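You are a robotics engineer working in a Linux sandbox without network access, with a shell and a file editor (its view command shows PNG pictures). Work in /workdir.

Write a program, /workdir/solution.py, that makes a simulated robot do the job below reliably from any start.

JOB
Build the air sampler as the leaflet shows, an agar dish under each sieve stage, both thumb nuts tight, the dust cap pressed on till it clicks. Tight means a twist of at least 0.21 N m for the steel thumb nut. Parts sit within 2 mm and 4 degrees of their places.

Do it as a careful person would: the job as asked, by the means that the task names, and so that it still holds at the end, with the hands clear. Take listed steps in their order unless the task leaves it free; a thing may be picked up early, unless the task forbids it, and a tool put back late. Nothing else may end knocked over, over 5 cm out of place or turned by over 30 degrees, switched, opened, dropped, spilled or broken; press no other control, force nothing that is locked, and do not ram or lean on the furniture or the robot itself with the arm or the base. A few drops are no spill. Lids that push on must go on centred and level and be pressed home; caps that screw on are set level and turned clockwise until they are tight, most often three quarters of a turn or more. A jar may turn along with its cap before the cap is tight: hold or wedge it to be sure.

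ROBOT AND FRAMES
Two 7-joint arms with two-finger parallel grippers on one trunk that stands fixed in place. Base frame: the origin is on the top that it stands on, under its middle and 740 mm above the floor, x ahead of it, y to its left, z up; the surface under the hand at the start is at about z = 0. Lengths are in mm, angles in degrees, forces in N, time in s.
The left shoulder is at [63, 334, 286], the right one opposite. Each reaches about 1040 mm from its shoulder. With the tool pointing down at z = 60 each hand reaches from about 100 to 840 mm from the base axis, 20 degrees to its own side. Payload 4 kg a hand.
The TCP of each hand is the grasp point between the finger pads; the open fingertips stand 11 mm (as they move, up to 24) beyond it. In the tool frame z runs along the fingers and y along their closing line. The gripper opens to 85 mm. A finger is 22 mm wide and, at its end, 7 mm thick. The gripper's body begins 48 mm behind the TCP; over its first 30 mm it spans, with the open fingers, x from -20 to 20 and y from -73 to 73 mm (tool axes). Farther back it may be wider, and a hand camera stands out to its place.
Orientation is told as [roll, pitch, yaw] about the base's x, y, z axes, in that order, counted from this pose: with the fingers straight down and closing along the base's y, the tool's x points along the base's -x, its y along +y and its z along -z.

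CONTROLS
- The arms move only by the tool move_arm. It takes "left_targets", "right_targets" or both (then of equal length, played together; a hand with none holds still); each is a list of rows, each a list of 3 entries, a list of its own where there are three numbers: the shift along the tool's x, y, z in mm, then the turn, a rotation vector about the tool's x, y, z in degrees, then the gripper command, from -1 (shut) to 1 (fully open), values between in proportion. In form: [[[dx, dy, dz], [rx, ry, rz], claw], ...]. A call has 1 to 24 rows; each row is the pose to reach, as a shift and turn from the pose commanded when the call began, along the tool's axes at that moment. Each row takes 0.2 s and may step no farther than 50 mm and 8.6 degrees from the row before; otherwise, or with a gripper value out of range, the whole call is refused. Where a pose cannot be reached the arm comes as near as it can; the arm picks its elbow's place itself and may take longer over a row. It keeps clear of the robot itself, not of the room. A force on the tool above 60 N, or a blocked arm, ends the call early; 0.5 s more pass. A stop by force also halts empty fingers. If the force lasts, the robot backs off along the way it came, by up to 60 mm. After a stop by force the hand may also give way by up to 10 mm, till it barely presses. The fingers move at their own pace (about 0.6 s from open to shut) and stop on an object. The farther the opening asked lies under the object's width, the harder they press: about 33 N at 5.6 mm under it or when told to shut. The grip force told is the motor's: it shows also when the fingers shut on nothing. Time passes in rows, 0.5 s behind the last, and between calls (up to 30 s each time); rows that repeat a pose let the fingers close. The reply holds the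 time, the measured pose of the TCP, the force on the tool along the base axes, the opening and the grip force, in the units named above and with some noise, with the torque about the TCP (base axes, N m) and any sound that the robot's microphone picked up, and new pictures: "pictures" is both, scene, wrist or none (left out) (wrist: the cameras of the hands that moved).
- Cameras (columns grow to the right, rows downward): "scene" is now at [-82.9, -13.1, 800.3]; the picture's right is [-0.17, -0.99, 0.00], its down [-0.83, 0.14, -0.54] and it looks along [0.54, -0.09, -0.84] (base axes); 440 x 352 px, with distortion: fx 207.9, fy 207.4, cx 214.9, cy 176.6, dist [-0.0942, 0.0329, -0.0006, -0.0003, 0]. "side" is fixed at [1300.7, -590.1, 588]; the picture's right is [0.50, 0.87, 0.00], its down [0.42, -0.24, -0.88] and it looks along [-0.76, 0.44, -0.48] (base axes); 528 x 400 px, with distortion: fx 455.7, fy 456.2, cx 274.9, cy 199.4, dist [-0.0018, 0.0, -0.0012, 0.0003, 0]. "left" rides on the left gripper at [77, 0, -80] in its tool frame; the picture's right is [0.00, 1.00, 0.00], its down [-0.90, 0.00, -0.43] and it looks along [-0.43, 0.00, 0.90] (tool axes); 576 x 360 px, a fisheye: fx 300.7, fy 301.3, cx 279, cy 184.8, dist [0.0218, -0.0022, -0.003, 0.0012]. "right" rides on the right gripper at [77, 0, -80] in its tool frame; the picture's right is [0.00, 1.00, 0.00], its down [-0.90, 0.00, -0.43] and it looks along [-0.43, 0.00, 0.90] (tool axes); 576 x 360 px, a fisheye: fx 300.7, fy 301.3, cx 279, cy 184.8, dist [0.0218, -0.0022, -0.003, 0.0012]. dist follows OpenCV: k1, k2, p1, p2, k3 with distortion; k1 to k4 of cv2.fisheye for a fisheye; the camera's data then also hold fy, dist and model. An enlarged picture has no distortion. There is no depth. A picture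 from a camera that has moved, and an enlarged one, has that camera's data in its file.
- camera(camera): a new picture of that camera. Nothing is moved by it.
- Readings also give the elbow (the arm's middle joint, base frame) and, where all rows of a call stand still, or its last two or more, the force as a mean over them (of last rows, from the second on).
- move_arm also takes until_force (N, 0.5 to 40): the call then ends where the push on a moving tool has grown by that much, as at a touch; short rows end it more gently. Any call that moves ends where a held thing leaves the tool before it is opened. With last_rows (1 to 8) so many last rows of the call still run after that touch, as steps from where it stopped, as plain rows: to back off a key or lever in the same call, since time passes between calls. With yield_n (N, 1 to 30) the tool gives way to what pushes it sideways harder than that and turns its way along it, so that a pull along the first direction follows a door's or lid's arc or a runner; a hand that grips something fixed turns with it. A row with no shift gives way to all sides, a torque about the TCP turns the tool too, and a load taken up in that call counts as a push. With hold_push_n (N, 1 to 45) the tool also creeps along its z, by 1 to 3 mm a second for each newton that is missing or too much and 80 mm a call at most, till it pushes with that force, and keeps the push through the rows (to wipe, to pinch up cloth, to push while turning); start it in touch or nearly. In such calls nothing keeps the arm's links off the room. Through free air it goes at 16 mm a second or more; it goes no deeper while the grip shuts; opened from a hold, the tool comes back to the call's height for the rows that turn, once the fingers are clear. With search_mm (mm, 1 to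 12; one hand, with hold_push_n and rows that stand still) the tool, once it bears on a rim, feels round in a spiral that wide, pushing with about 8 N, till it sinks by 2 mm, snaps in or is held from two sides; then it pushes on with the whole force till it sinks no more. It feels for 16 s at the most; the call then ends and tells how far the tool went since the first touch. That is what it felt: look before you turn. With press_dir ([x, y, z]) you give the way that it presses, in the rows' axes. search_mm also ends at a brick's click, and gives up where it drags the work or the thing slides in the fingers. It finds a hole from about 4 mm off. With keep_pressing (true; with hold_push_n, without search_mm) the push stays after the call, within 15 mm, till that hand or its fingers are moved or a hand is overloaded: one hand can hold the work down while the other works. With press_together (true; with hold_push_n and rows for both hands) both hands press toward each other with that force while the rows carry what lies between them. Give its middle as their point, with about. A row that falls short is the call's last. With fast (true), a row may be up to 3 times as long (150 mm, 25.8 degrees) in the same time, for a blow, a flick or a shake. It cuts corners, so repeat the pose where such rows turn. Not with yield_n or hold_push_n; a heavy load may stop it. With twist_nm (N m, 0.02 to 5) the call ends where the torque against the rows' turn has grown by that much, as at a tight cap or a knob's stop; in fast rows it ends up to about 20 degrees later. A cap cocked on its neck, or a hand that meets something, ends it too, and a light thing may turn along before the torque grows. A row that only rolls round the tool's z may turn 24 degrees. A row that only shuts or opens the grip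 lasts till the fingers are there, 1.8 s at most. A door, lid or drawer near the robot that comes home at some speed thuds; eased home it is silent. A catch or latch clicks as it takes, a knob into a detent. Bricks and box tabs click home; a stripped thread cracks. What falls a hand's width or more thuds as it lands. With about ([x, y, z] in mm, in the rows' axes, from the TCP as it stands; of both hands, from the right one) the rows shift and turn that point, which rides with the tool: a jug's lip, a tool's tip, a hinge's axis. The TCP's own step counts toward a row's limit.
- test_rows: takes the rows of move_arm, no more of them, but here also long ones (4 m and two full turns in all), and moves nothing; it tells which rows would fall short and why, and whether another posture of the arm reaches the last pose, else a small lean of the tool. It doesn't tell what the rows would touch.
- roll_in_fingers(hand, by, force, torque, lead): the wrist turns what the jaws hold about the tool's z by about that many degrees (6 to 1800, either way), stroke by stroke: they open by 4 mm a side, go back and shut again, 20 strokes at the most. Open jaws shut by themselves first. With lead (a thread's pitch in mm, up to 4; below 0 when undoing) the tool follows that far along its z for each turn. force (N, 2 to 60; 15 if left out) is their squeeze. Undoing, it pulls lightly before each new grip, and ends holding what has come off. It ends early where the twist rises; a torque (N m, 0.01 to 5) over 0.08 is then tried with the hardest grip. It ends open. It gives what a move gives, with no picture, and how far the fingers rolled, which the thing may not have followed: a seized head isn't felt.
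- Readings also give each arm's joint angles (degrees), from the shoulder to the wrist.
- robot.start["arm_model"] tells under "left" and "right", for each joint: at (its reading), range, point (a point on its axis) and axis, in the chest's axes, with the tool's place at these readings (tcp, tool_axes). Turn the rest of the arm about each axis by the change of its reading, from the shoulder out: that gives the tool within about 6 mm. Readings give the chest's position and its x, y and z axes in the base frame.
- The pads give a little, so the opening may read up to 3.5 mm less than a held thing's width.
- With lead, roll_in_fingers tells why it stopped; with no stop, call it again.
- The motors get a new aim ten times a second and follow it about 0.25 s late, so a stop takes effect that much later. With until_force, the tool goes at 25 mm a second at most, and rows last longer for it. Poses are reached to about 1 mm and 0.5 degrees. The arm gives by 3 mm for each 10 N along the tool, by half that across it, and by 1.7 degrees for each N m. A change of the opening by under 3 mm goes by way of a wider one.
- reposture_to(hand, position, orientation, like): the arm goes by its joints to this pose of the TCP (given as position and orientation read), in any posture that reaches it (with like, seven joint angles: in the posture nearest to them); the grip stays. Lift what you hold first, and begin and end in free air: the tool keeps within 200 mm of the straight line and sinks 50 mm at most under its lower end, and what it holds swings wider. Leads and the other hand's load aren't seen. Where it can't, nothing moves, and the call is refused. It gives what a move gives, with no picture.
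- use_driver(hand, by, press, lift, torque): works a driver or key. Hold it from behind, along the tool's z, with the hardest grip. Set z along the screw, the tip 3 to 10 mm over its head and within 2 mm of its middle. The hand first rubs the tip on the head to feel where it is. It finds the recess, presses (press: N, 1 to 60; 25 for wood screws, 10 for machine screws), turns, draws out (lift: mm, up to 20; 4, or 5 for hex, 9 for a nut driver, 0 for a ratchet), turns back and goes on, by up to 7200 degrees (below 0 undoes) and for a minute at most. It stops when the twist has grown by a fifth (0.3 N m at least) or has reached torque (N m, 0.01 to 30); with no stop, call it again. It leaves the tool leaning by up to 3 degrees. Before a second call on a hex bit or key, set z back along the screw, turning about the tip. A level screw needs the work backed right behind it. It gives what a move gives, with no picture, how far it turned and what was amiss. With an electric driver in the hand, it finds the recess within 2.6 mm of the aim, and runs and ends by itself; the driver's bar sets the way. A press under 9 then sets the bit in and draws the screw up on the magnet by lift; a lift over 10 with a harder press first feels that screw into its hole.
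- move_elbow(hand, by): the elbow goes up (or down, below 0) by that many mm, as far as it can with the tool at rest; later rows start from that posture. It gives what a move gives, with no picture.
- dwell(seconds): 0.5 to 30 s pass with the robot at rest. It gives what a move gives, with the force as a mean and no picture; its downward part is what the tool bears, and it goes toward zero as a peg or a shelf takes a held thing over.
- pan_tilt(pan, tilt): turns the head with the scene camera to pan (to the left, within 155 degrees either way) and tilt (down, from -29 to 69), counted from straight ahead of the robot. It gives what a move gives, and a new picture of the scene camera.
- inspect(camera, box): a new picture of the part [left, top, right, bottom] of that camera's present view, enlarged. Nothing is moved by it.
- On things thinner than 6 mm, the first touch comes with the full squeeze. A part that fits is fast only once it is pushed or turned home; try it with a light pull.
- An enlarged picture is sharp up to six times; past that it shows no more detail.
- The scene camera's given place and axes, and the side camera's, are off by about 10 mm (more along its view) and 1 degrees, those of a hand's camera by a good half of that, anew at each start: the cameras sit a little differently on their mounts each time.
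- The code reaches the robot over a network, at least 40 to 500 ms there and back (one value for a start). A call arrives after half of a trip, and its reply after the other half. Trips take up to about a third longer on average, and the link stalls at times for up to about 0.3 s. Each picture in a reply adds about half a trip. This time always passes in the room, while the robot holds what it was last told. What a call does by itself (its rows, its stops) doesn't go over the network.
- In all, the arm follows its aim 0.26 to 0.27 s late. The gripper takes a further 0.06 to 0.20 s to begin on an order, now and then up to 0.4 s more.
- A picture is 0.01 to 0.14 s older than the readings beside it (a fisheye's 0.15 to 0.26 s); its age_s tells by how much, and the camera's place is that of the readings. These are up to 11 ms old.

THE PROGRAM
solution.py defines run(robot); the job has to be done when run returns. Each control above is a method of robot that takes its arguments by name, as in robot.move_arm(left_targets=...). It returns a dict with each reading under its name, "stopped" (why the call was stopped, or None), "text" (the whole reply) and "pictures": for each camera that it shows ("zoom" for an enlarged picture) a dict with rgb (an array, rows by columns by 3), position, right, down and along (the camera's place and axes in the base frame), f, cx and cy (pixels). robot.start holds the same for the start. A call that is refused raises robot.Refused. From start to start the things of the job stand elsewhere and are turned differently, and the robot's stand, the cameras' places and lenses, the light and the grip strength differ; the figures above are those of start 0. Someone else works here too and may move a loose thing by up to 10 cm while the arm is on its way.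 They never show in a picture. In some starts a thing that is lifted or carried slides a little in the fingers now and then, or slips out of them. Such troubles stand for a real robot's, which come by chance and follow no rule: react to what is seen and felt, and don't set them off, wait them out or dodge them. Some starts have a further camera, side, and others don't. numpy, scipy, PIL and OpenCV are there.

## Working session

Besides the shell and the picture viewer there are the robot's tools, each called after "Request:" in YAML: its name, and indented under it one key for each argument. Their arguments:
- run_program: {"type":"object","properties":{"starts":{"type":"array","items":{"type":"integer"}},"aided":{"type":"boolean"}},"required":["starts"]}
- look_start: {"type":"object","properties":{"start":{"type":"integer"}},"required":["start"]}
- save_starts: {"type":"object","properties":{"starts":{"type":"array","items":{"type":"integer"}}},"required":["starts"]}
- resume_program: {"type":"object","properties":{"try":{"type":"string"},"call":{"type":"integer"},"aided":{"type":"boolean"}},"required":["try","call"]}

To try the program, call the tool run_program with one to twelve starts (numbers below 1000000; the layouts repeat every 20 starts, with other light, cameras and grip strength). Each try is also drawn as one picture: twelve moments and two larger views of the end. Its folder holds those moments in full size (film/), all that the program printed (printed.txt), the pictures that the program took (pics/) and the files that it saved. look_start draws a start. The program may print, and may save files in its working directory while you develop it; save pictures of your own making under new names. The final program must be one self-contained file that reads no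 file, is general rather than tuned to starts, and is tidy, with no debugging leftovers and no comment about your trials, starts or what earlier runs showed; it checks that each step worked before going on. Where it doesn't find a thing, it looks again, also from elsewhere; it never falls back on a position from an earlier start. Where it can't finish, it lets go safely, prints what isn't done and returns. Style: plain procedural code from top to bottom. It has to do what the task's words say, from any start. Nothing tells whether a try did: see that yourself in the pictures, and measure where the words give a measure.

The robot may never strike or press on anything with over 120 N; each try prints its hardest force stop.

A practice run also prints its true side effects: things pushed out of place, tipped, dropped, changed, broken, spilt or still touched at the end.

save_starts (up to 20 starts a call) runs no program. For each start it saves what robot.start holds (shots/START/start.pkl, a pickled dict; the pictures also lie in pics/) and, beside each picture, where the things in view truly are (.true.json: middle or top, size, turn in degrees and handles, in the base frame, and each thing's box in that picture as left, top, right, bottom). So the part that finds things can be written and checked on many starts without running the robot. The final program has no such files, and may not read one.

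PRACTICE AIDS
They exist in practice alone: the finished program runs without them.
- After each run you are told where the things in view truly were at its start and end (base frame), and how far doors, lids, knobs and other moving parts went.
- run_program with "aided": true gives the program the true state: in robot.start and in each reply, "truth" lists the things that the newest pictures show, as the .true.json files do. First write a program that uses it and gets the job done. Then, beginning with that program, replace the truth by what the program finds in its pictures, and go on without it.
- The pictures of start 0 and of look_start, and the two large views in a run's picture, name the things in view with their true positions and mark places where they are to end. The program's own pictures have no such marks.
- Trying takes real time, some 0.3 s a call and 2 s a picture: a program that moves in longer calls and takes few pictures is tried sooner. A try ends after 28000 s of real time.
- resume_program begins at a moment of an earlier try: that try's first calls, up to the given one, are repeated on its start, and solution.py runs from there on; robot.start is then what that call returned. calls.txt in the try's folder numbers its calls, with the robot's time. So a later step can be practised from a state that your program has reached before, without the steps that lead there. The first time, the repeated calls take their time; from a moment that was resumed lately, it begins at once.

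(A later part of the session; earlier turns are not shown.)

Request:
run_program:
  starts: [321,322,323,324,326,328,329,330,337,340,345,353]

```text
start 321: the program ran to its end; ended at 1618 s after 745 calls; force stops 0; side effects: none; picture: runs/047_start321/film.png
truly, at the start (base frame, mm): agar dish middle [363.0, 75.0, 7.0], turned -43.0 degrees; blue sieve stage middle [320.0, -4.0, 13.0], turned -147.0 degrees; agar dish middle [267.0, 181.0, 7.0], turned 97.0 degrees; green sieve stage middle [56.0, 211.0, 13.0], turned 31.0 degrees; agar dish middle [225.0, 380.0, 7.0], turned 91.0 degrees; yellow sieve stage middle [237.0, -330.0, 13.0], turned -53.0 degrees; agar dish middle [208.0, 479.0, 7.0], turned 54.0 degrees; orange sieve stage middle [343.0, -232.0, 13.0], turned -94.0 degrees; agar dish middle [365.0, 401.0, 7.0], turned 85.0 degrees; red sieve stage middle [157.0, -238.0, 13.0], turned -29.0 degrees; inlet cone middle [299.0, 373.0, 28.0], turned -180.0 degrees; black yoke middle [127.0, -89.0, 5.0], turned 152.0 degrees; steel thumb nut middle [106.0, 96.0, 8.0], turned 73.0 degrees; steel thumb nut middle [284.0, 79.0, 8.0], turned -21.0 degrees; white dust cap middle [139.0, 206.0, 8.0], turned -135.0 degrees
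truly, at the end (base frame, mm): agar dish middle [185.0, 50.0, 58.0], turned -44.0 degrees; blue sieve stage middle [185.0, 50.0, 43.0], turned -147.0 degrees; agar dish middle [185.0, 51.0, 37.0], turned 77.0 degrees; green sieve stage middle [185.0, 50.0, 64.0], turned 65.0 degrees; agar dish middle [185.0, 50.0, 79.0], turned 2.0 degrees; yellow sieve stage middle [185.0, 50.0, 85.0], turned -33.0 degrees; agar dish middle [185.0, 50.0, 121.0], turned 5.0 degrees; orange sieve stage middle [185.0, 50.0, 106.0], turned -64.0 degrees; agar dish middle [185.0, 50.0, 100.0], turned 21.0 degrees; red sieve stage middle [185.0, 50.0, 127.0], turned -80.0 degrees; inlet cone middle [185.0, 51.0, 163.0], turned 159.0 degrees; black yoke middle [185.0, 50.0, 171.0], turned -90.0 degrees; steel thumb nut middle [185.0, 115.0, 183.0], turned 44.0 degrees; steel thumb nut middle [185.0, -15.0, 183.0], turned 106.0 degrees; white dust cap middle [185.0, 51.0, 187.0], turned -74.0 degrees
the dish is not where it was
nut 1 is tight: it bears 0.34 N m
nut 2 is tight: it bears 0.37 N m
nut 1 is tight: it bears 0.36 N m
the cap has clicked

start 322: the program ran to its end; ended at 1466 s after 618 calls; force stops 0; side effects: none; picture: runs/047_start322/film.png
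truly, at the start (base frame, mm): agar dish middle [578.0, -356.0, 7.0], turned -169.0 degrees; blue sieve stage middle [297.0, -212.0, 13.0], turned -157.0 degrees; agar dish middle [991.0, -328.0, 7.0], turned 67.0 degrees; green sieve stage middle [450.0, -315.0, 13.0], turned 81.0 degrees; agar dish middle [524.0, -275.0, 7.0], turned 162.0 degrees; yellow sieve stage middle [176.0, -348.0, 13.0], turned 31.0 degrees; agar dish middle [663.0, -90.0, 7.0], turned -171.0 degrees; orange sieve stage middle [175.0, -112.0, 13.0], turned -167.0 degrees; agar dish middle [845.0, -359.0, 7.0], turned 159.0 degrees; red sieve stage middle [521.0, -108.0, 13.0], turned -118.0 degrees; inlet cone middle [696.0, -193.0, 28.0], turned -114.0 degrees; black yoke middle [866.0, 6.0, 5.0], turned -177.0 degrees; steel thumb nut middle [790.0, -255.0, 8.0], turned -59.0 degrees; steel thumb nut middle [648.0, -354.0, 8.0], turned 134.0 degrees; white dust cap middle [699.0, -358.0, 8.0], turned 24.0 degrees; sampler leaflet middle [521.0, 155.0, 133.0], turned -14.0 degrees
truly, at the end (base frame, mm): agar dish middle [551.0, -184.0, 79.0], turned -129.0 degrees; blue sieve stage middle [550.0, -185.0, 43.0], turned -150.0 degrees; agar dish middle [551.0, -186.0, 121.0], turned -171.0 degrees; green sieve stage middle [551.0, -185.0, 64.0], turned 121.0 degrees; agar dish middle [550.0, -185.0, 37.0], turned -59.0 degrees; yellow sieve stage middle [551.0, -185.0, 85.0], turned 79.0 degrees; agar dish middle [549.0, -185.0, 58.0], turned -161.0 degrees; orange sieve stage middle [551.0, -185.0, 106.0], turned 74.0 degrees; agar dish middle [550.0, -185.0, 100.0], turned -161.0 degrees; red sieve stage middle [551.0, -185.0, 127.0], turned -173.0 degrees; inlet cone middle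 [551.0, -184.0, 163.0], turned -103.0 degrees; black yoke middle [551.0, -185.0, 171.0], turned 0.0 degrees; steel thumb nut middle [615.0, -185.0, 183.0], turned 24.0 degrees; steel thumb nut middle [485.0, -185.0, 183.0], turned -127.0 degrees; white dust cap middle [551.0, -184.0, 187.0], turned 64.0 degrees; sampler leaflet middle [521.0, 155.0, 133.0], turned -14.0 degrees
the dish needs another grasp
the red stage has slid down and hangs by its rim
the red has slipped out of the fingers
the nut has slipped out of the fingers
nut 1 is tight: it bears 0.37 N m
nut 2 is tight: it bears 0.48 N m
nut 1 is tight: it bears 0.35 N m
the cap has clicked

start 323: the program ran to its end; ended at 1478 s after 574 calls; force stops 0; side effects: none; picture: runs/047_start323/film.png
truly, at the start (base frame, mm): agar dish middle [824.0, -187.0, 7.0], turned 24.0 degrees; blue sieve stage middle [201.0, -340.0, 13.0], turned 53.0 degrees; agar dish middle [677.0, -180.0, 7.0], turned 120.0 degrees; green sieve stage middle [162.0, -215.0, 13.0], turned 43.0 degrees; agar dish middle [744.0, -277.0, 7.0], turned -95.0 degrees; yellow sieve stage middle [307.0, -148.0, 13.0], turned -114.0 degrees; agar dish middle [493.0, -372.0, 7.0], turned 116.0 degrees; orange sieve stage middle [581.0, -336.0, 13.0], turned 141.0 degrees; agar dish middle [899.0, -216.0, 7.0], turned -63.0 degrees; red sieve stage middle [260.0, -19.0, 13.0], turned -56.0 degrees; inlet cone middle [418.0, -29.0, 28.0], turned -98.0 degrees; black yoke middle [885.0, -323.0, 5.0], turned -177.0 degrees; steel thumb nut middle [690.0, -323.0, 8.0], turned -36.0 degrees; steel thumb nut middle [438.0, -117.0, 8.0], turned 171.0 degrees; white dust cap middle [660.0, -55.0, 8.0], turned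 77.0 degrees; sampler leaflet middle [471.0, 168.0, 133.0], turned 11.0 degrees
truly, at the end (base frame, mm): agar dish middle [451.0, -186.0, 100.0], turned 53.0 degrees; blue sieve stage middle [450.0, -185.0, 43.0], turned 91.0 degrees; agar dish middle [450.0, -185.0, 58.0], turned 149.0 degrees; green sieve stage middle [450.0, -185.0, 64.0], turned 28.0 degrees; agar dish middle [450.0, -185.0, 79.0], turned -55.0 degrees; yellow sieve stage middle [450.0, -185.0, 85.0], turned 136.0 degrees; agar dish middle [451.0, -185.0, 37.0], turned 165.0 degrees; orange sieve stage middle [451.0, -185.0, 106.0], turned -178.0 degrees; agar dish middle [451.0, -185.0, 121.0], turned -33.0 degrees; red sieve stage middle [450.0, -185.0, 127.0], turned -56.0 degrees; inlet cone middle [450.0, -185.0, 163.0], turned -99.0 degrees; black yoke middle [449.0, -184.0, 171.0], turned 180.0 degrees; steel thumb nut middle [385.0, -185.0, 183.0], turned 65.0 degrees; steel thumb nut middle [515.0, -185.0, 183.0], turned 168.0 degrees; white dust cap middle [450.0, -185.0, 187.0], turned 112.0 degrees; sampler leaflet middle [471.0, 168.0, 133.0], turned 11.0 degrees
nut 1 is tight: it bears 0.34 N m
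nut 2 is tight: it bears 0.44 N m
nut 1 is tight: it bears 0.42 N m
the cap has clicked

start 324: the program ran to its end; ended at 1534 s after 623 calls; force stops 0; side effects: none; picture: runs/047_start324/film.png
truly, at the start (base frame, mm): agar dish middle [419.0, -261.0, 7.0], turned -68.0 degrees; blue sieve stage middle [258.0, -186.0, 13.0], turned -102.0 degrees; agar dish middle [738.0, -103.0, 7.0], turned 138.0 degrees; green sieve stage middle [130.0, -177.0, 13.0], turned -76.0 degrees; agar dish middle [869.0, -300.0, 7.0], turned -40.0 degrees; yellow sieve stage middle [365.0, -168.0, 13.0], turned 162.0 degrees; agar dish middle [429.0, -360.0, 7.0], turned -71.0 degrees; orange sieve stage middle [338.0, -310.0, 13.0], turned 148.0 degrees; agar dish middle [836.0, -145.0, 7.0], turned 148.0 degrees; red sieve stage middle [175.0, -89.0, 13.0], turned -103.0 degrees; inlet cone middle [906.0, -142.0, 28.0], turned -87.0 degrees; black yoke middle [711.0, -266.0, 5.0], turned -97.0 degrees; steel thumb nut middle [595.0, -350.0, 8.0], turned 9.0 degrees; steel thumb nut middle [792.0, -32.0, 8.0], turned 151.0 degrees; white dust cap middle [694.0, 89.0, 8.0], turned -172.0 degrees; sampler leaflet middle [403.0, 157.0, 133.0], turned 12.0 degrees
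truly, at the end (base frame, mm): agar dish middle [550.0, -185.0, 37.0], turned -28.0 degrees; blue sieve stage middle [551.0, -185.0, 43.0], turned 160.0 degrees; agar dish middle [551.0, -184.0, 58.0], turned 155.0 degrees; green sieve stage middle [550.0, -185.0, 64.0], turned -104.0 degrees; agar dish middle [550.0, -185.0, 121.0], turned 3.0 degrees; yellow sieve stage middle [550.0, -185.0, 85.0], turned 172.0 degrees; agar dish middle [551.0, -185.0, 79.0], turned -30.0 degrees; orange sieve stage middle [550.0, -185.0, 106.0], turned -172.0 degrees; agar dish middle [550.0, -184.0, 100.0], turned -180.0 degrees; red sieve stage middle [550.0, -185.0, 127.0], turned -123.0 degrees; inlet cone middle [550.0, -185.0, 163.0], turned -57.0 degrees; black yoke middle [551.0, -185.0, 171.0], turned 180.0 degrees; steel thumb nut middle [615.0, -185.0, 183.0], turned 107.0 degrees; steel thumb nut middle [485.0, -185.0, 183.0], turned -130.0 degrees; white dust cap middle [550.0, -185.0, 187.0], turned -142.0 degrees; sampler leaflet middle [403.0, 157.0, 133.0], turned 12.0 degrees
nut 1 is tight: it bears 0.35 N m
nut 2 is tight: it bears 0.38 N m
nut 1 is tight: it bears 0.37 N m
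the cap has clicked

start 326: the program ran to its end; ended at 1881 s after 875 calls; force stops 0; side effects: none; picture: runs/047_start326/film.png
truly, at the start (base frame, mm): agar dish middle [836.0, -242.0, 7.0], turned 124.0 degrees; blue sieve stage middle [418.0, -282.0, 13.0], turned -85.0 degrees; agar dish middle [651.0, -235.0, 7.0], turned -101.0 degrees; green sieve stage middle [419.0, -41.0, 13.0], turned 110.0 degrees; agar dish middle [495.0, -340.0, 7.0], turned 108.0 degrees; yellow sieve stage middle [143.0, -174.0, 13.0], turned -75.0 degrees; agar dish middle [414.0, -381.0, 7.0], turned 1.0 degrees; orange sieve stage middle [300.0, -360.0, 13.0], turned -80.0 degrees; agar dish middle [812.0, -84.0, 7.0], turned -108.0 degrees; red sieve stage middle [302.0, -165.0, 13.0], turned -71.0 degrees; inlet cone middle [594.0, -26.0, 28.0], turned -112.0 degrees; black yoke middle [722.0, -5.0, 5.0], turned -116.0 degrees; steel thumb nut middle [713.0, -365.0, 8.0], turned -132.0 degrees; steel thumb nut middle [554.0, -274.0, 8.0], turned -57.0 degrees; white dust cap middle [556.0, -106.0, 8.0], turned -99.0 degrees; sampler leaflet middle [422.0, 206.0, 133.0], turned -15.0 degrees
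truly, at the end (base frame, mm): agar dish middle [450.0, -185.0, 121.0], turned 152.0 degrees; blue sieve stage middle [450.0, -186.0, 43.0], turned 54.0 degrees; agar dish middle [450.0, -185.0, 79.0], turned -71.0 degrees; green sieve stage middle [450.0, -186.0, 64.0], turned 110.0 degrees; agar dish middle [451.0, -186.0, 58.0], turned 164.0 degrees; yellow sieve stage middle [450.0, -186.0, 85.0], turned -99.0 degrees; agar dish middle [449.0, -185.0, 37.0], turned 93.0 degrees; orange sieve stage middle [450.0, -186.0, 106.0], turned -142.0 degrees; agar dish middle [449.0, -186.0, 100.0], turned -89.0 degrees; red sieve stage middle [450.0, -186.0, 127.0], turned 169.0 degrees; inlet cone middle [451.0, -185.0, 163.0], turned -102.0 degrees; black yoke middle [450.0, -184.0, 171.0], turned -180.0 degrees; steel thumb nut middle [385.0, -185.0, 183.0], turned -33.0 degrees; steel thumb nut middle [515.0, -185.0, 183.0], turned 74.0 degrees; white dust cap middle [451.0, -185.0, 187.0], turned -101.0 degrees; sampler leaflet middle [422.0, 206.0, 133.0], turned -15.0 degrees
the dish is not where it was
nut 1 is tight: it bears 0.33 N m
nut 2 is tight: it bears 0.31 N m
nut 1 is tight: it bears 0.33 N m
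the cap has clicked

start 328: the program ran to its end; ended at 1353 s after 593 calls; force stops 0; side effects: none; picture: runs/047_start328/film.png
truly, at the start (base frame, mm): agar dish middle [625.0, -84.0, 7.0], turned -72.0 degrees; blue sieve stage middle [232.0, -371.0, 13.0], turned -178.0 degrees; agar dish middle [422.0, -378.0, 7.0], turned 177.0 degrees; green sieve stage middle [299.0, -170.0, 13.0], turned 180.0 degrees; agar dish middle [598.0, -230.0, 7.0], turned -149.0 degrees; yellow sieve stage middle [229.0, -256.0, 13.0], turned 147.0 degrees; agar dish middle [437.0, -288.0, 7.0], turned -169.0 degrees; orange sieve stage middle [352.0, -365.0, 13.0], turned -172.0 degrees; agar dish middle [788.0, -341.0, 7.0], turned -23.0 degrees; red sieve stage middle [203.0, -106.0, 13.0], turned 53.0 degrees; inlet cone middle [571.0, -315.0, 28.0], turned 12.0 degrees; black yoke middle [434.0, -39.0, 5.0], turned -147.0 degrees; steel thumb nut middle [776.0, -277.0, 8.0], turned 74.0 degrees; steel thumb nut middle [889.0, -110.0, 8.0], turned -27.0 degrees; white dust cap middle [687.0, -3.0, 8.0], turned 85.0 degrees; sampler leaflet middle [444.0, 200.0, 133.0], turned -8.0 degrees
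truly, at the end (base frame, mm): agar dish middle [451.0, -185.0, 100.0], turned -52.0 degrees; blue sieve stage middle [450.0, -185.0, 43.0], turned -132.0 degrees; agar dish middle [450.0, -185.0, 79.0], turned -132.0 degrees; green sieve stage middle [450.0, -185.0, 64.0], turned -53.0 degrees; agar dish middle [451.0, -185.0, 58.0], turned -138.0 degrees; yellow sieve stage middle [450.0, -185.0, 85.0], turned 173.0 degrees; agar dish middle [450.0, -185.0, 37.0], turned 161.0 degrees; orange sieve stage middle [450.0, -184.0, 106.0], turned -122.0 degrees; agar dish middle [450.0, -184.0, 121.0], turned 65.0 degrees; red sieve stage middle [451.0, -185.0, 127.0], turned 33.0 degrees; inlet cone middle [451.0, -185.0, 163.0], turned 53.0 degrees; black yoke middle [450.0, -185.0, 171.0], turned -180.0 degrees; steel thumb nut middle [515.0, -185.0, 183.0], turned 171.0 degrees; steel thumb nut middle [385.0, -185.0, 183.0], turned 65.0 degrees; white dust cap middle [451.0, -185.0, 187.0], turned 95.0 degrees; sampler leaflet middle [444.0, 200.0, 133.0], turned -8.0 degrees
the green is not where it was
nut 1 is tight: it bears 0.45 N m
nut 2 is tight: it bears 0.34 N m
nut 1 is tight: it bears 0.34 N m
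the cap needs another grasp
the cap has clicked

start 329: the program ran to its end; ended at 1558 s after 586 calls; force stops 0; side effects: none; picture: runs/047_start329/film.png
truly, at the start (base frame, mm): agar dish middle [666.0, -161.0, 7.0], turned 98.0 degrees; blue sieve stage middle [88.0, -197.0, 13.0], turned -100.0 degrees; agar dish middle [915.0, -323.0, 7.0], turned -160.0 degrees; green sieve stage middle [386.0, -186.0, 13.0], turned 43.0 degrees; agar dish middle [620.0, -290.0, 7.0], turned -54.0 degrees; yellow sieve stage middle [238.0, -131.0, 13.0], turned 101.0 degrees; agar dish middle [506.0, -329.0, 7.0], turned 171.0 degrees; orange sieve stage middle [643.0, -87.0, 13.0], turned -161.0 degrees; agar dish middle [504.0, -44.0, 7.0], turned 129.0 degrees; red sieve stage middle [224.0, -246.0, 13.0], turned -162.0 degrees; inlet cone middle [417.0, -300.0, 28.0], turned 147.0 degrees; black yoke middle [910.0, -197.0, 5.0], turned -173.0 degrees; steel thumb nut middle [502.0, -254.0, 8.0], turned -82.0 degrees; steel thumb nut middle [771.0, -355.0, 8.0], turned 79.0 degrees; white dust cap middle [735.0, -43.0, 8.0], turned 178.0 degrees; sampler leaflet middle [634.0, 154.0, 133.0], turned 0.0 degrees
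truly, at the end (base frame, mm): agar dish middle [551.0, -185.0, 37.0], turned 135.0 degrees; blue sieve stage middle [550.0, -185.0, 43.0], turned 156.0 degrees; agar dish middle [551.0, -185.0, 100.0], turned -63.0 degrees; green sieve stage middle [550.0, -185.0, 64.0], turned 32.0 degrees; agar dish middle [550.0, -185.0, 58.0], turned 46.0 degrees; yellow sieve stage middle [550.0, -185.0, 85.0], turned 91.0 degrees; agar dish middle [551.0, -185.0, 121.0], turned -108.0 degrees; orange sieve stage middle [551.0, -185.0, 106.0], turned -171.0 degrees; agar dish middle [551.0, -185.0, 79.0], turned 139.0 degrees; red sieve stage middle [551.0, -184.0, 127.0], turned -155.0 degrees; inlet cone middle [551.0, -185.0, 163.0], turned -174.0 degrees; black yoke middle [551.0, -185.0, 171.0], turned -180.0 degrees; steel thumb nut middle [615.0, -185.0, 183.0], turned 105.0 degrees; steel thumb nut middle [485.0, -185.0, 183.0], turned 177.0 degrees; white dust cap middle [551.0, -185.0, 187.0], turned -166.0 degrees
nut 1 is tight: it bears 0.35 N m
nut 2 is tight: it bears 0.36 N m
nut 1 is tight: it bears 0.35 N m
the cap has clicked

start 330: the program ran to its end; ended at 1625 s after 680 calls; force stops 0; side effects: none; picture: runs/047_start330/film.png
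truly, at the start (base frame, mm): agar dish middle [850.0, -303.0, 7.0], turned 121.0 degrees; blue sieve stage middle [244.0, -364.0, 13.0], turned -166.0 degrees; agar dish middle [470.0, -81.0, 7.0], turned 160.0 degrees; green sieve stage middle [435.0, 20.0, 13.0], turned 122.0 degrees; agar dish middle [594.0, -276.0, 7.0], turned -8.0 degrees; yellow sieve stage middle [125.0, -210.0, 13.0], turned 92.0 degrees; agar dish middle [841.0, -85.0, 7.0], turned -34.0 degrees; orange sieve stage middle [287.0, -259.0, 13.0], turned -104.0 degrees; agar dish middle [705.0, -288.0, 7.0], turned 113.0 degrees; red sieve stage middle [466.0, -335.0, 13.0], turned 83.0 degrees; inlet cone middle [335.0, -365.0, 28.0], turned 97.0 degrees; black yoke middle [700.0, -55.0, 5.0], turned -61.0 degrees; steel thumb nut middle [679.0, -371.0, 8.0], turned -41.0 degrees; steel thumb nut middle [537.0, 42.0, 8.0], turned 30.0 degrees; white dust cap middle [572.0, -144.0, 8.0], turned -124.0 degrees; sampler leaflet middle [465.0, 201.0, 133.0], turned 3.0 degrees
truly, at the end (base frame, mm): agar dish middle [451.0, -185.0, 100.0], turned 162.0 degrees; blue sieve stage middle [450.0, -185.0, 43.0], turned -166.0 degrees; agar dish middle [451.0, -185.0, 37.0], turned 140.0 degrees; green sieve stage middle [450.0, -185.0, 64.0], turned 112.0 degrees; agar dish middle [450.0, -186.0, 58.0], turned 22.0 degrees; yellow sieve stage middle [450.0, -185.0, 85.0], turned 74.0 degrees; agar dish middle [450.0, -185.0, 79.0], turned 19.0 degrees; orange sieve stage middle [450.0, -185.0, 106.0], turned 38.0 degrees; agar dish middle [450.0, -185.0, 121.0], turned 153.0 degrees; red sieve stage middle [451.0, -185.0, 127.0], turned 121.0 degrees; inlet cone middle [451.0, -185.0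, 163.0], turned 52.0 degrees; black yoke middle [451.0, -186.0, 171.0], turned 0.0 degrees; steel thumb nut middle [515.0, -185.0, 183.0], turned 55.0 degrees; steel thumb nut middle [385.0, -185.0, 183.0], turned 149.0 degrees; white dust cap middle [451.0, -185.0, 187.0], turned -83.0 degrees; sampler leaflet middle [465.0, 201.0, 133.0], turned 3.0 degrees
the blue is not where it was
the dish has slipped out of the fingers
the cone has slipped out of the fingers
the nut has slipped out of the fingers
the nut has slipped out of the fingers
nut 1 is tight: it bears 0.40 N m
nut 2 is tight: it bears 0.34 N m
nut 1 is tight: it bears 0.36 N m
the cap has clicked

start 337: the program ran to its end; ended at 1550 s after 623 calls; force stops 0; side effects: none; picture: runs/047_start337/film.png
truly, at the start (base frame, mm): agar dish middle [963.0, -322.0, 7.0], turned -38.0 degrees; blue sieve stage middle [204.0, -294.0, 13.0], turned 142.0 degrees; agar dish middle [846.0, -128.0, 7.0], turned 89.0 degrees; green sieve stage middle [433.0, -77.0, 13.0], turned 55.0 degrees; agar dish middle [786.0, -246.0, 7.0], turned 131.0 degrees; yellow sieve stage middle [463.0, -296.0, 13.0], turned -29.0 degrees; agar dish middle [758.0, -316.0, 7.0], turned 55.0 degrees; orange sieve stage middle [402.0, -171.0, 13.0], turned 40.0 degrees; agar dish middle [651.0, -313.0, 7.0], turned -132.0 degrees; red sieve stage middle [268.0, -176.0, 13.0], turned -171.0 degrees; inlet cone middle [561.0, -338.0, 28.0], turned -7.0 degrees; black yoke middle [698.0, -35.0, 5.0], turned -92.0 degrees; steel thumb nut middle [661.0, -153.0, 8.0], turned -105.0 degrees; steel thumb nut middle [756.0, -125.0, 8.0], turned -179.0 degrees; white dust cap middle [639.0, -380.0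, 8.0], turned -44.0 degrees; sampler leaflet middle [422.0, 109.0, 133.0], turned 8.0 degrees
truly, at the end (base frame, mm): agar dish middle [551.0, -186.0, 79.0], turned 86.0 degrees; blue sieve stage middle [550.0, -186.0, 43.0], turned 173.0 degrees; agar dish middle [550.0, -185.0, 121.0], turned 106.0 degrees; green sieve stage middle [550.0, -186.0, 64.0], turned 32.0 degrees; agar dish middle [550.0, -186.0, 100.0], turned 150.0 degrees; yellow sieve stage middle [550.0, -186.0, 85.0], turned 74.0 degrees; agar dish middle [551.0, -186.0, 58.0], turned 95.0 degrees; orange sieve stage middle [550.0, -185.0, 106.0], turned -90.0 degrees; agar dish middle [550.0, -185.0, 37.0], turned -131.0 degrees; red sieve stage middle [549.0, -185.0, 127.0], turned -171.0 degrees; inlet cone middle [550.0, -185.0, 163.0], turned 34.0 degrees; black yoke middle [549.0, -185.0, 171.0], turned -180.0 degrees; steel thumb nut middle [615.0, -185.0, 183.0], turned -6.0 degrees; steel thumb nut middle [485.0, -185.0, 183.0], turned -103.0 degrees; white dust cap middle [550.0, -185.0, 187.0], turned -3.0 degrees; sampler leaflet middle [422.0, 109.0, 133.0], turned 8.0 degrees
the dish has slipped out of the fingers
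the nut is not where it was
nut 1 is tight: it bears 0.35 N m
nut 2 is tight: it bears 0.36 N m
nut 1 is tight: it bears 0.34 N m
the cap has clicked

start 340: the program ran to its end; ended at 1569 s after 803 calls; force stops 0; side effects: none; picture: runs/047_start340/film.png
truly, at the start (base frame, mm): agar dish middle [376.0, -269.0, 7.0], turned 4.0 degrees; blue sieve stage middle [382.0, -169.0, 13.0], turned 137.0 degrees; agar dish middle [818.0, -157.0, 7.0], turned -12.0 degrees; green sieve stage middle [285.0, -156.0, 13.0], turned 27.0 degrees; agar dish middle [704.0, -190.0, 7.0], turned -173.0 degrees; yellow sieve stage middle [236.0, -319.0, 13.0], turned 104.0 degrees; agar dish middle [933.0, -51.0, 7.0], turned -35.0 degrees; orange sieve stage middle [117.0, -169.0, 13.0], turned -142.0 degrees; agar dish middle [728.0, -389.0, 7.0], turned -9.0 degrees; red sieve stage middle [552.0, -79.0, 13.0], turned -76.0 degrees; inlet cone middle [542.0, -282.0, 28.0], turned -34.0 degrees; black yoke middle [811.0, 42.0, 5.0], turned -85.0 degrees; steel thumb nut middle [714.0, -127.0, 8.0], turned -48.0 degrees; steel thumb nut middle [848.0, -316.0, 8.0], turned -48.0 degrees; white dust cap middle [736.0, -277.0, 8.0], turned -37.0 degrees; sampler leaflet middle [405.0, 120.0, 133.0], turned 13.0 degrees
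truly, at the end (base frame, mm): agar dish middle [550.0, -185.0, 58.0], turned 34.0 degrees; blue sieve stage middle [550.0, -185.0, 43.0], turned 137.0 degrees; agar dish middle [550.0, -184.0, 79.0], turned 14.0 degrees; green sieve stage middle [550.0, -184.0, 64.0], turned 27.0 degrees; agar dish middle [551.0, -185.0, 37.0], turned -173.0 degrees; yellow sieve stage middle [550.0, -185.0, 85.0], turned 141.0 degrees; agar dish middle [550.0, -185.0, 121.0], turned -166.0 degrees; orange sieve stage middle [550.0, -185.0, 106.0], turned -175.0 degrees; agar dish middle [550.0, -185.0, 100.0], turned 31.0 degrees; red sieve stage middle [550.0, -185.0, 127.0], turned -126.0 degrees; inlet cone middle [550.0, -185.0, 163.0], turned 66.0 degrees; black yoke middle [551.0, -185.0, 171.0], turned -180.0 degrees; steel thumb nut middle [615.0, -185.0, 183.0], turned 21.0 degrees; steel thumb nut middle [485.0, -185.0, 183.0], turned 51.0 degrees; white dust cap middle [550.0, -185.0, 187.0], turned 4.0 degrees; sampler leaflet middle [405.0, 120.0, 133.0], turned 13.0 degrees
nut 1 is tight: it bears 0.36 N m
nut 2 is tight: it bears 0.31 N m
nut 1 is tight: it bears 0.34 N m
the cap has clicked

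start 345: the program ran to its end; ended at 1303 s after 567 calls; force stops 0; side effects: none; picture: runs/047_start345/film.png
truly, at the start (base frame, mm): agar dish middle [533.0, -283.0, 7.0], turned 10.0 degrees; blue sieve stage middle [90.0, -93.0, 13.0], turned -136.0 degrees; agar dish middle [280.0, -260.0, 7.0], turned -165.0 degrees; green sieve stage middle [202.0, -158.0, 13.0], turned -150.0 degrees; agar dish middle [404.0, -99.0, 7.0], turned 119.0 degrees; yellow sieve stage middle [-83.0, -121.0, 13.0], turned -2.0 degrees; agar dish middle [435.0, -259.0, 7.0], turned -104.0 degrees; orange sieve stage middle [150.0, -259.0, 13.0], turned 120.0 degrees; agar dish middle [607.0, -261.0, 7.0], turned 112.0 degrees; red sieve stage middle [195.0, -50.0, 13.0], turned -40.0 degrees; inlet cone middle [483.0, -24.0, 28.0], turned 156.0 degrees; black yoke middle [335.0, -20.0, 5.0], turned 13.0 degrees; steel thumb nut middle [400.0, -359.0, 8.0], turned -160.0 degrees; steel thumb nut middle [470.0, -168.0, 8.0], turned 158.0 degrees; white dust cap middle [682.0, -310.0, 8.0], turned -6.0 degrees; sampler leaflet middle [320.0, 138.0, 133.0], turned 3.0 degrees
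truly, at the end (base frame, mm): agar dish middle [350.0, -185.0, 100.0], turned 41.0 degrees; blue sieve stage middle [350.0, -185.0, 43.0], turned -62.0 degrees; agar dish middle [350.0, -186.0, 58.0], turned -61.0 degrees; green sieve stage middle [350.0, -185.0, 64.0], turned 62.0 degrees; agar dish middle [350.0, -184.0, 37.0], turned 69.0 degrees; yellow sieve stage middle [350.0, -185.0, 85.0], turned 10.0 degrees; agar dish middle [350.0, -185.0, 79.0], turned 17.0 degrees; orange sieve stage middle [350.0, -185.0, 106.0], turned 81.0 degrees; agar dish middle [350.0, -186.0, 121.0], turned 142.0 degrees; red sieve stage middle [350.0, -185.0, 127.0], turned -50.0 degrees; inlet cone middle [350.0, -186.0, 163.0], turned 157.0 degrees; black yoke middle [351.0, -185.0, 171.0], turned 0.0 degrees; steel thumb nut middle [415.0, -185.0, 183.0], turned -61.0 degrees; steel thumb nut middle [285.0, -185.0, 183.0], turned -82.0 degrees; white dust cap middle [350.0, -186.0, 187.0], turned 37.0 degrees; sampler leaflet middle [320.0, 138.0, 133.0], turned 3.0 degrees
nut 1 is tight: it bears 0.41 N m
nut 2 is tight: it bears 0.34 N m
nut 1 is tight: it bears 0.43 N m
the cap has clicked

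start 353: the program ran to its end; ended at 1452 s after 597 calls; force stops 0; side effects: none; picture: runs/047_start353/film.png
truly, at the start (base frame, mm): agar dish middle [133.0, -5.0, 7.0], turned -136.0 degrees; blue sieve stage middle [319.0, -345.0, 13.0], turned -151.0 degrees; agar dish middle [305.0, -180.0, 7.0], turned -125.0 degrees; green sieve stage middle [101.0, -209.0, 13.0], turned -143.0 degrees; agar dish middle [183.0, 260.0, 7.0], turned 158.0 degrees; yellow sieve stage middle [143.0, -567.0, 13.0], turned -42.0 degrees; agar dish middle [168.0, 343.0, 7.0], turned 118.0 degrees; orange sieve stage middle [165.0, -353.0, 13.0], turned 145.0 degrees; agar dish middle [173.0, 68.0, 7.0], turned 153.0 degrees; red sieve stage middle [243.0, -467.0, 13.0], turned 147.0 degrees; inlet cone middle [390.0, -148.0, 28.0], turned -104.0 degrees; black yoke middle [40.0, 162.0, 5.0], turned 69.0 degrees; steel thumb nut middle [339.0, -75.0, 8.0], turned -154.0 degrees; steel thumb nut middle [274.0, -73.0, 8.0], turned -43.0 degrees; white dust cap middle [320.0, 80.0, 8.0], turned -62.0 degrees
truly, at the end (base frame, mm): agar dish middle [185.0, -150.0, 58.0], turned -46.0 degrees; blue sieve stage middle [185.0, -150.0, 43.0], turned -131.0 degrees; agar dish middle [185.0, -150.0, 37.0], turned -154.0 degrees; green sieve stage middle [185.0, -150.0, 64.0], turned 14.0 degrees; agar dish middle [185.0, -151.0, 100.0], turned -142.0 degrees; yellow sieve stage middle [185.0, -150.0, 85.0], turned -156.0 degrees; agar dish middle [168.0, 343.0, 7.0], turned 118.0 degrees; orange sieve stage middle [163.0, -331.0, 13.0], turned 124.0 degrees; agar dish middle [186.0, -150.0, 79.0], turned 173.0 degrees; red sieve stage middle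 [243.0, -467.0, 13.0], turned 147.0 degrees; inlet cone middle [390.0, -148.0, 28.0], turned -104.0 degrees; black yoke middle [40.0, 162.0, 5.0], turned 69.0 degrees; steel thumb nut middle [339.0, -75.0, 8.0], turned -154.0 degrees; steel thumb nut middle [274.0, -73.0, 8.0], turned -43.0 degrees; white dust cap middle [320.0, 80.0, 8.0], turned -62.0 degrees
the green has slipped out of the fingers
the green is not where it was
the yellow has slipped out of the fingers
the orange has slipped out of the fingers
there is no free spot for the orange
there is no free spot for the orange
there is no free spot for the orange
there is no free spot for the orange
there is no free spot for the orange
there is no free spot for the orange
there is no free spot for the orange
there is no free spot for the orange
there is no free spot for the orange
there is no free spot for the orange
there is no free spot for the orange
Not done (too many setbacks): fit the orange, fit the dish, fit the red, fit the cone, move what the yoke would hem in, fit the yoke, fit the nut, fit the nut, tighten nut 1, tighten nut 2, tighten nut 1, fit the cap, press the cap till it clicks
```

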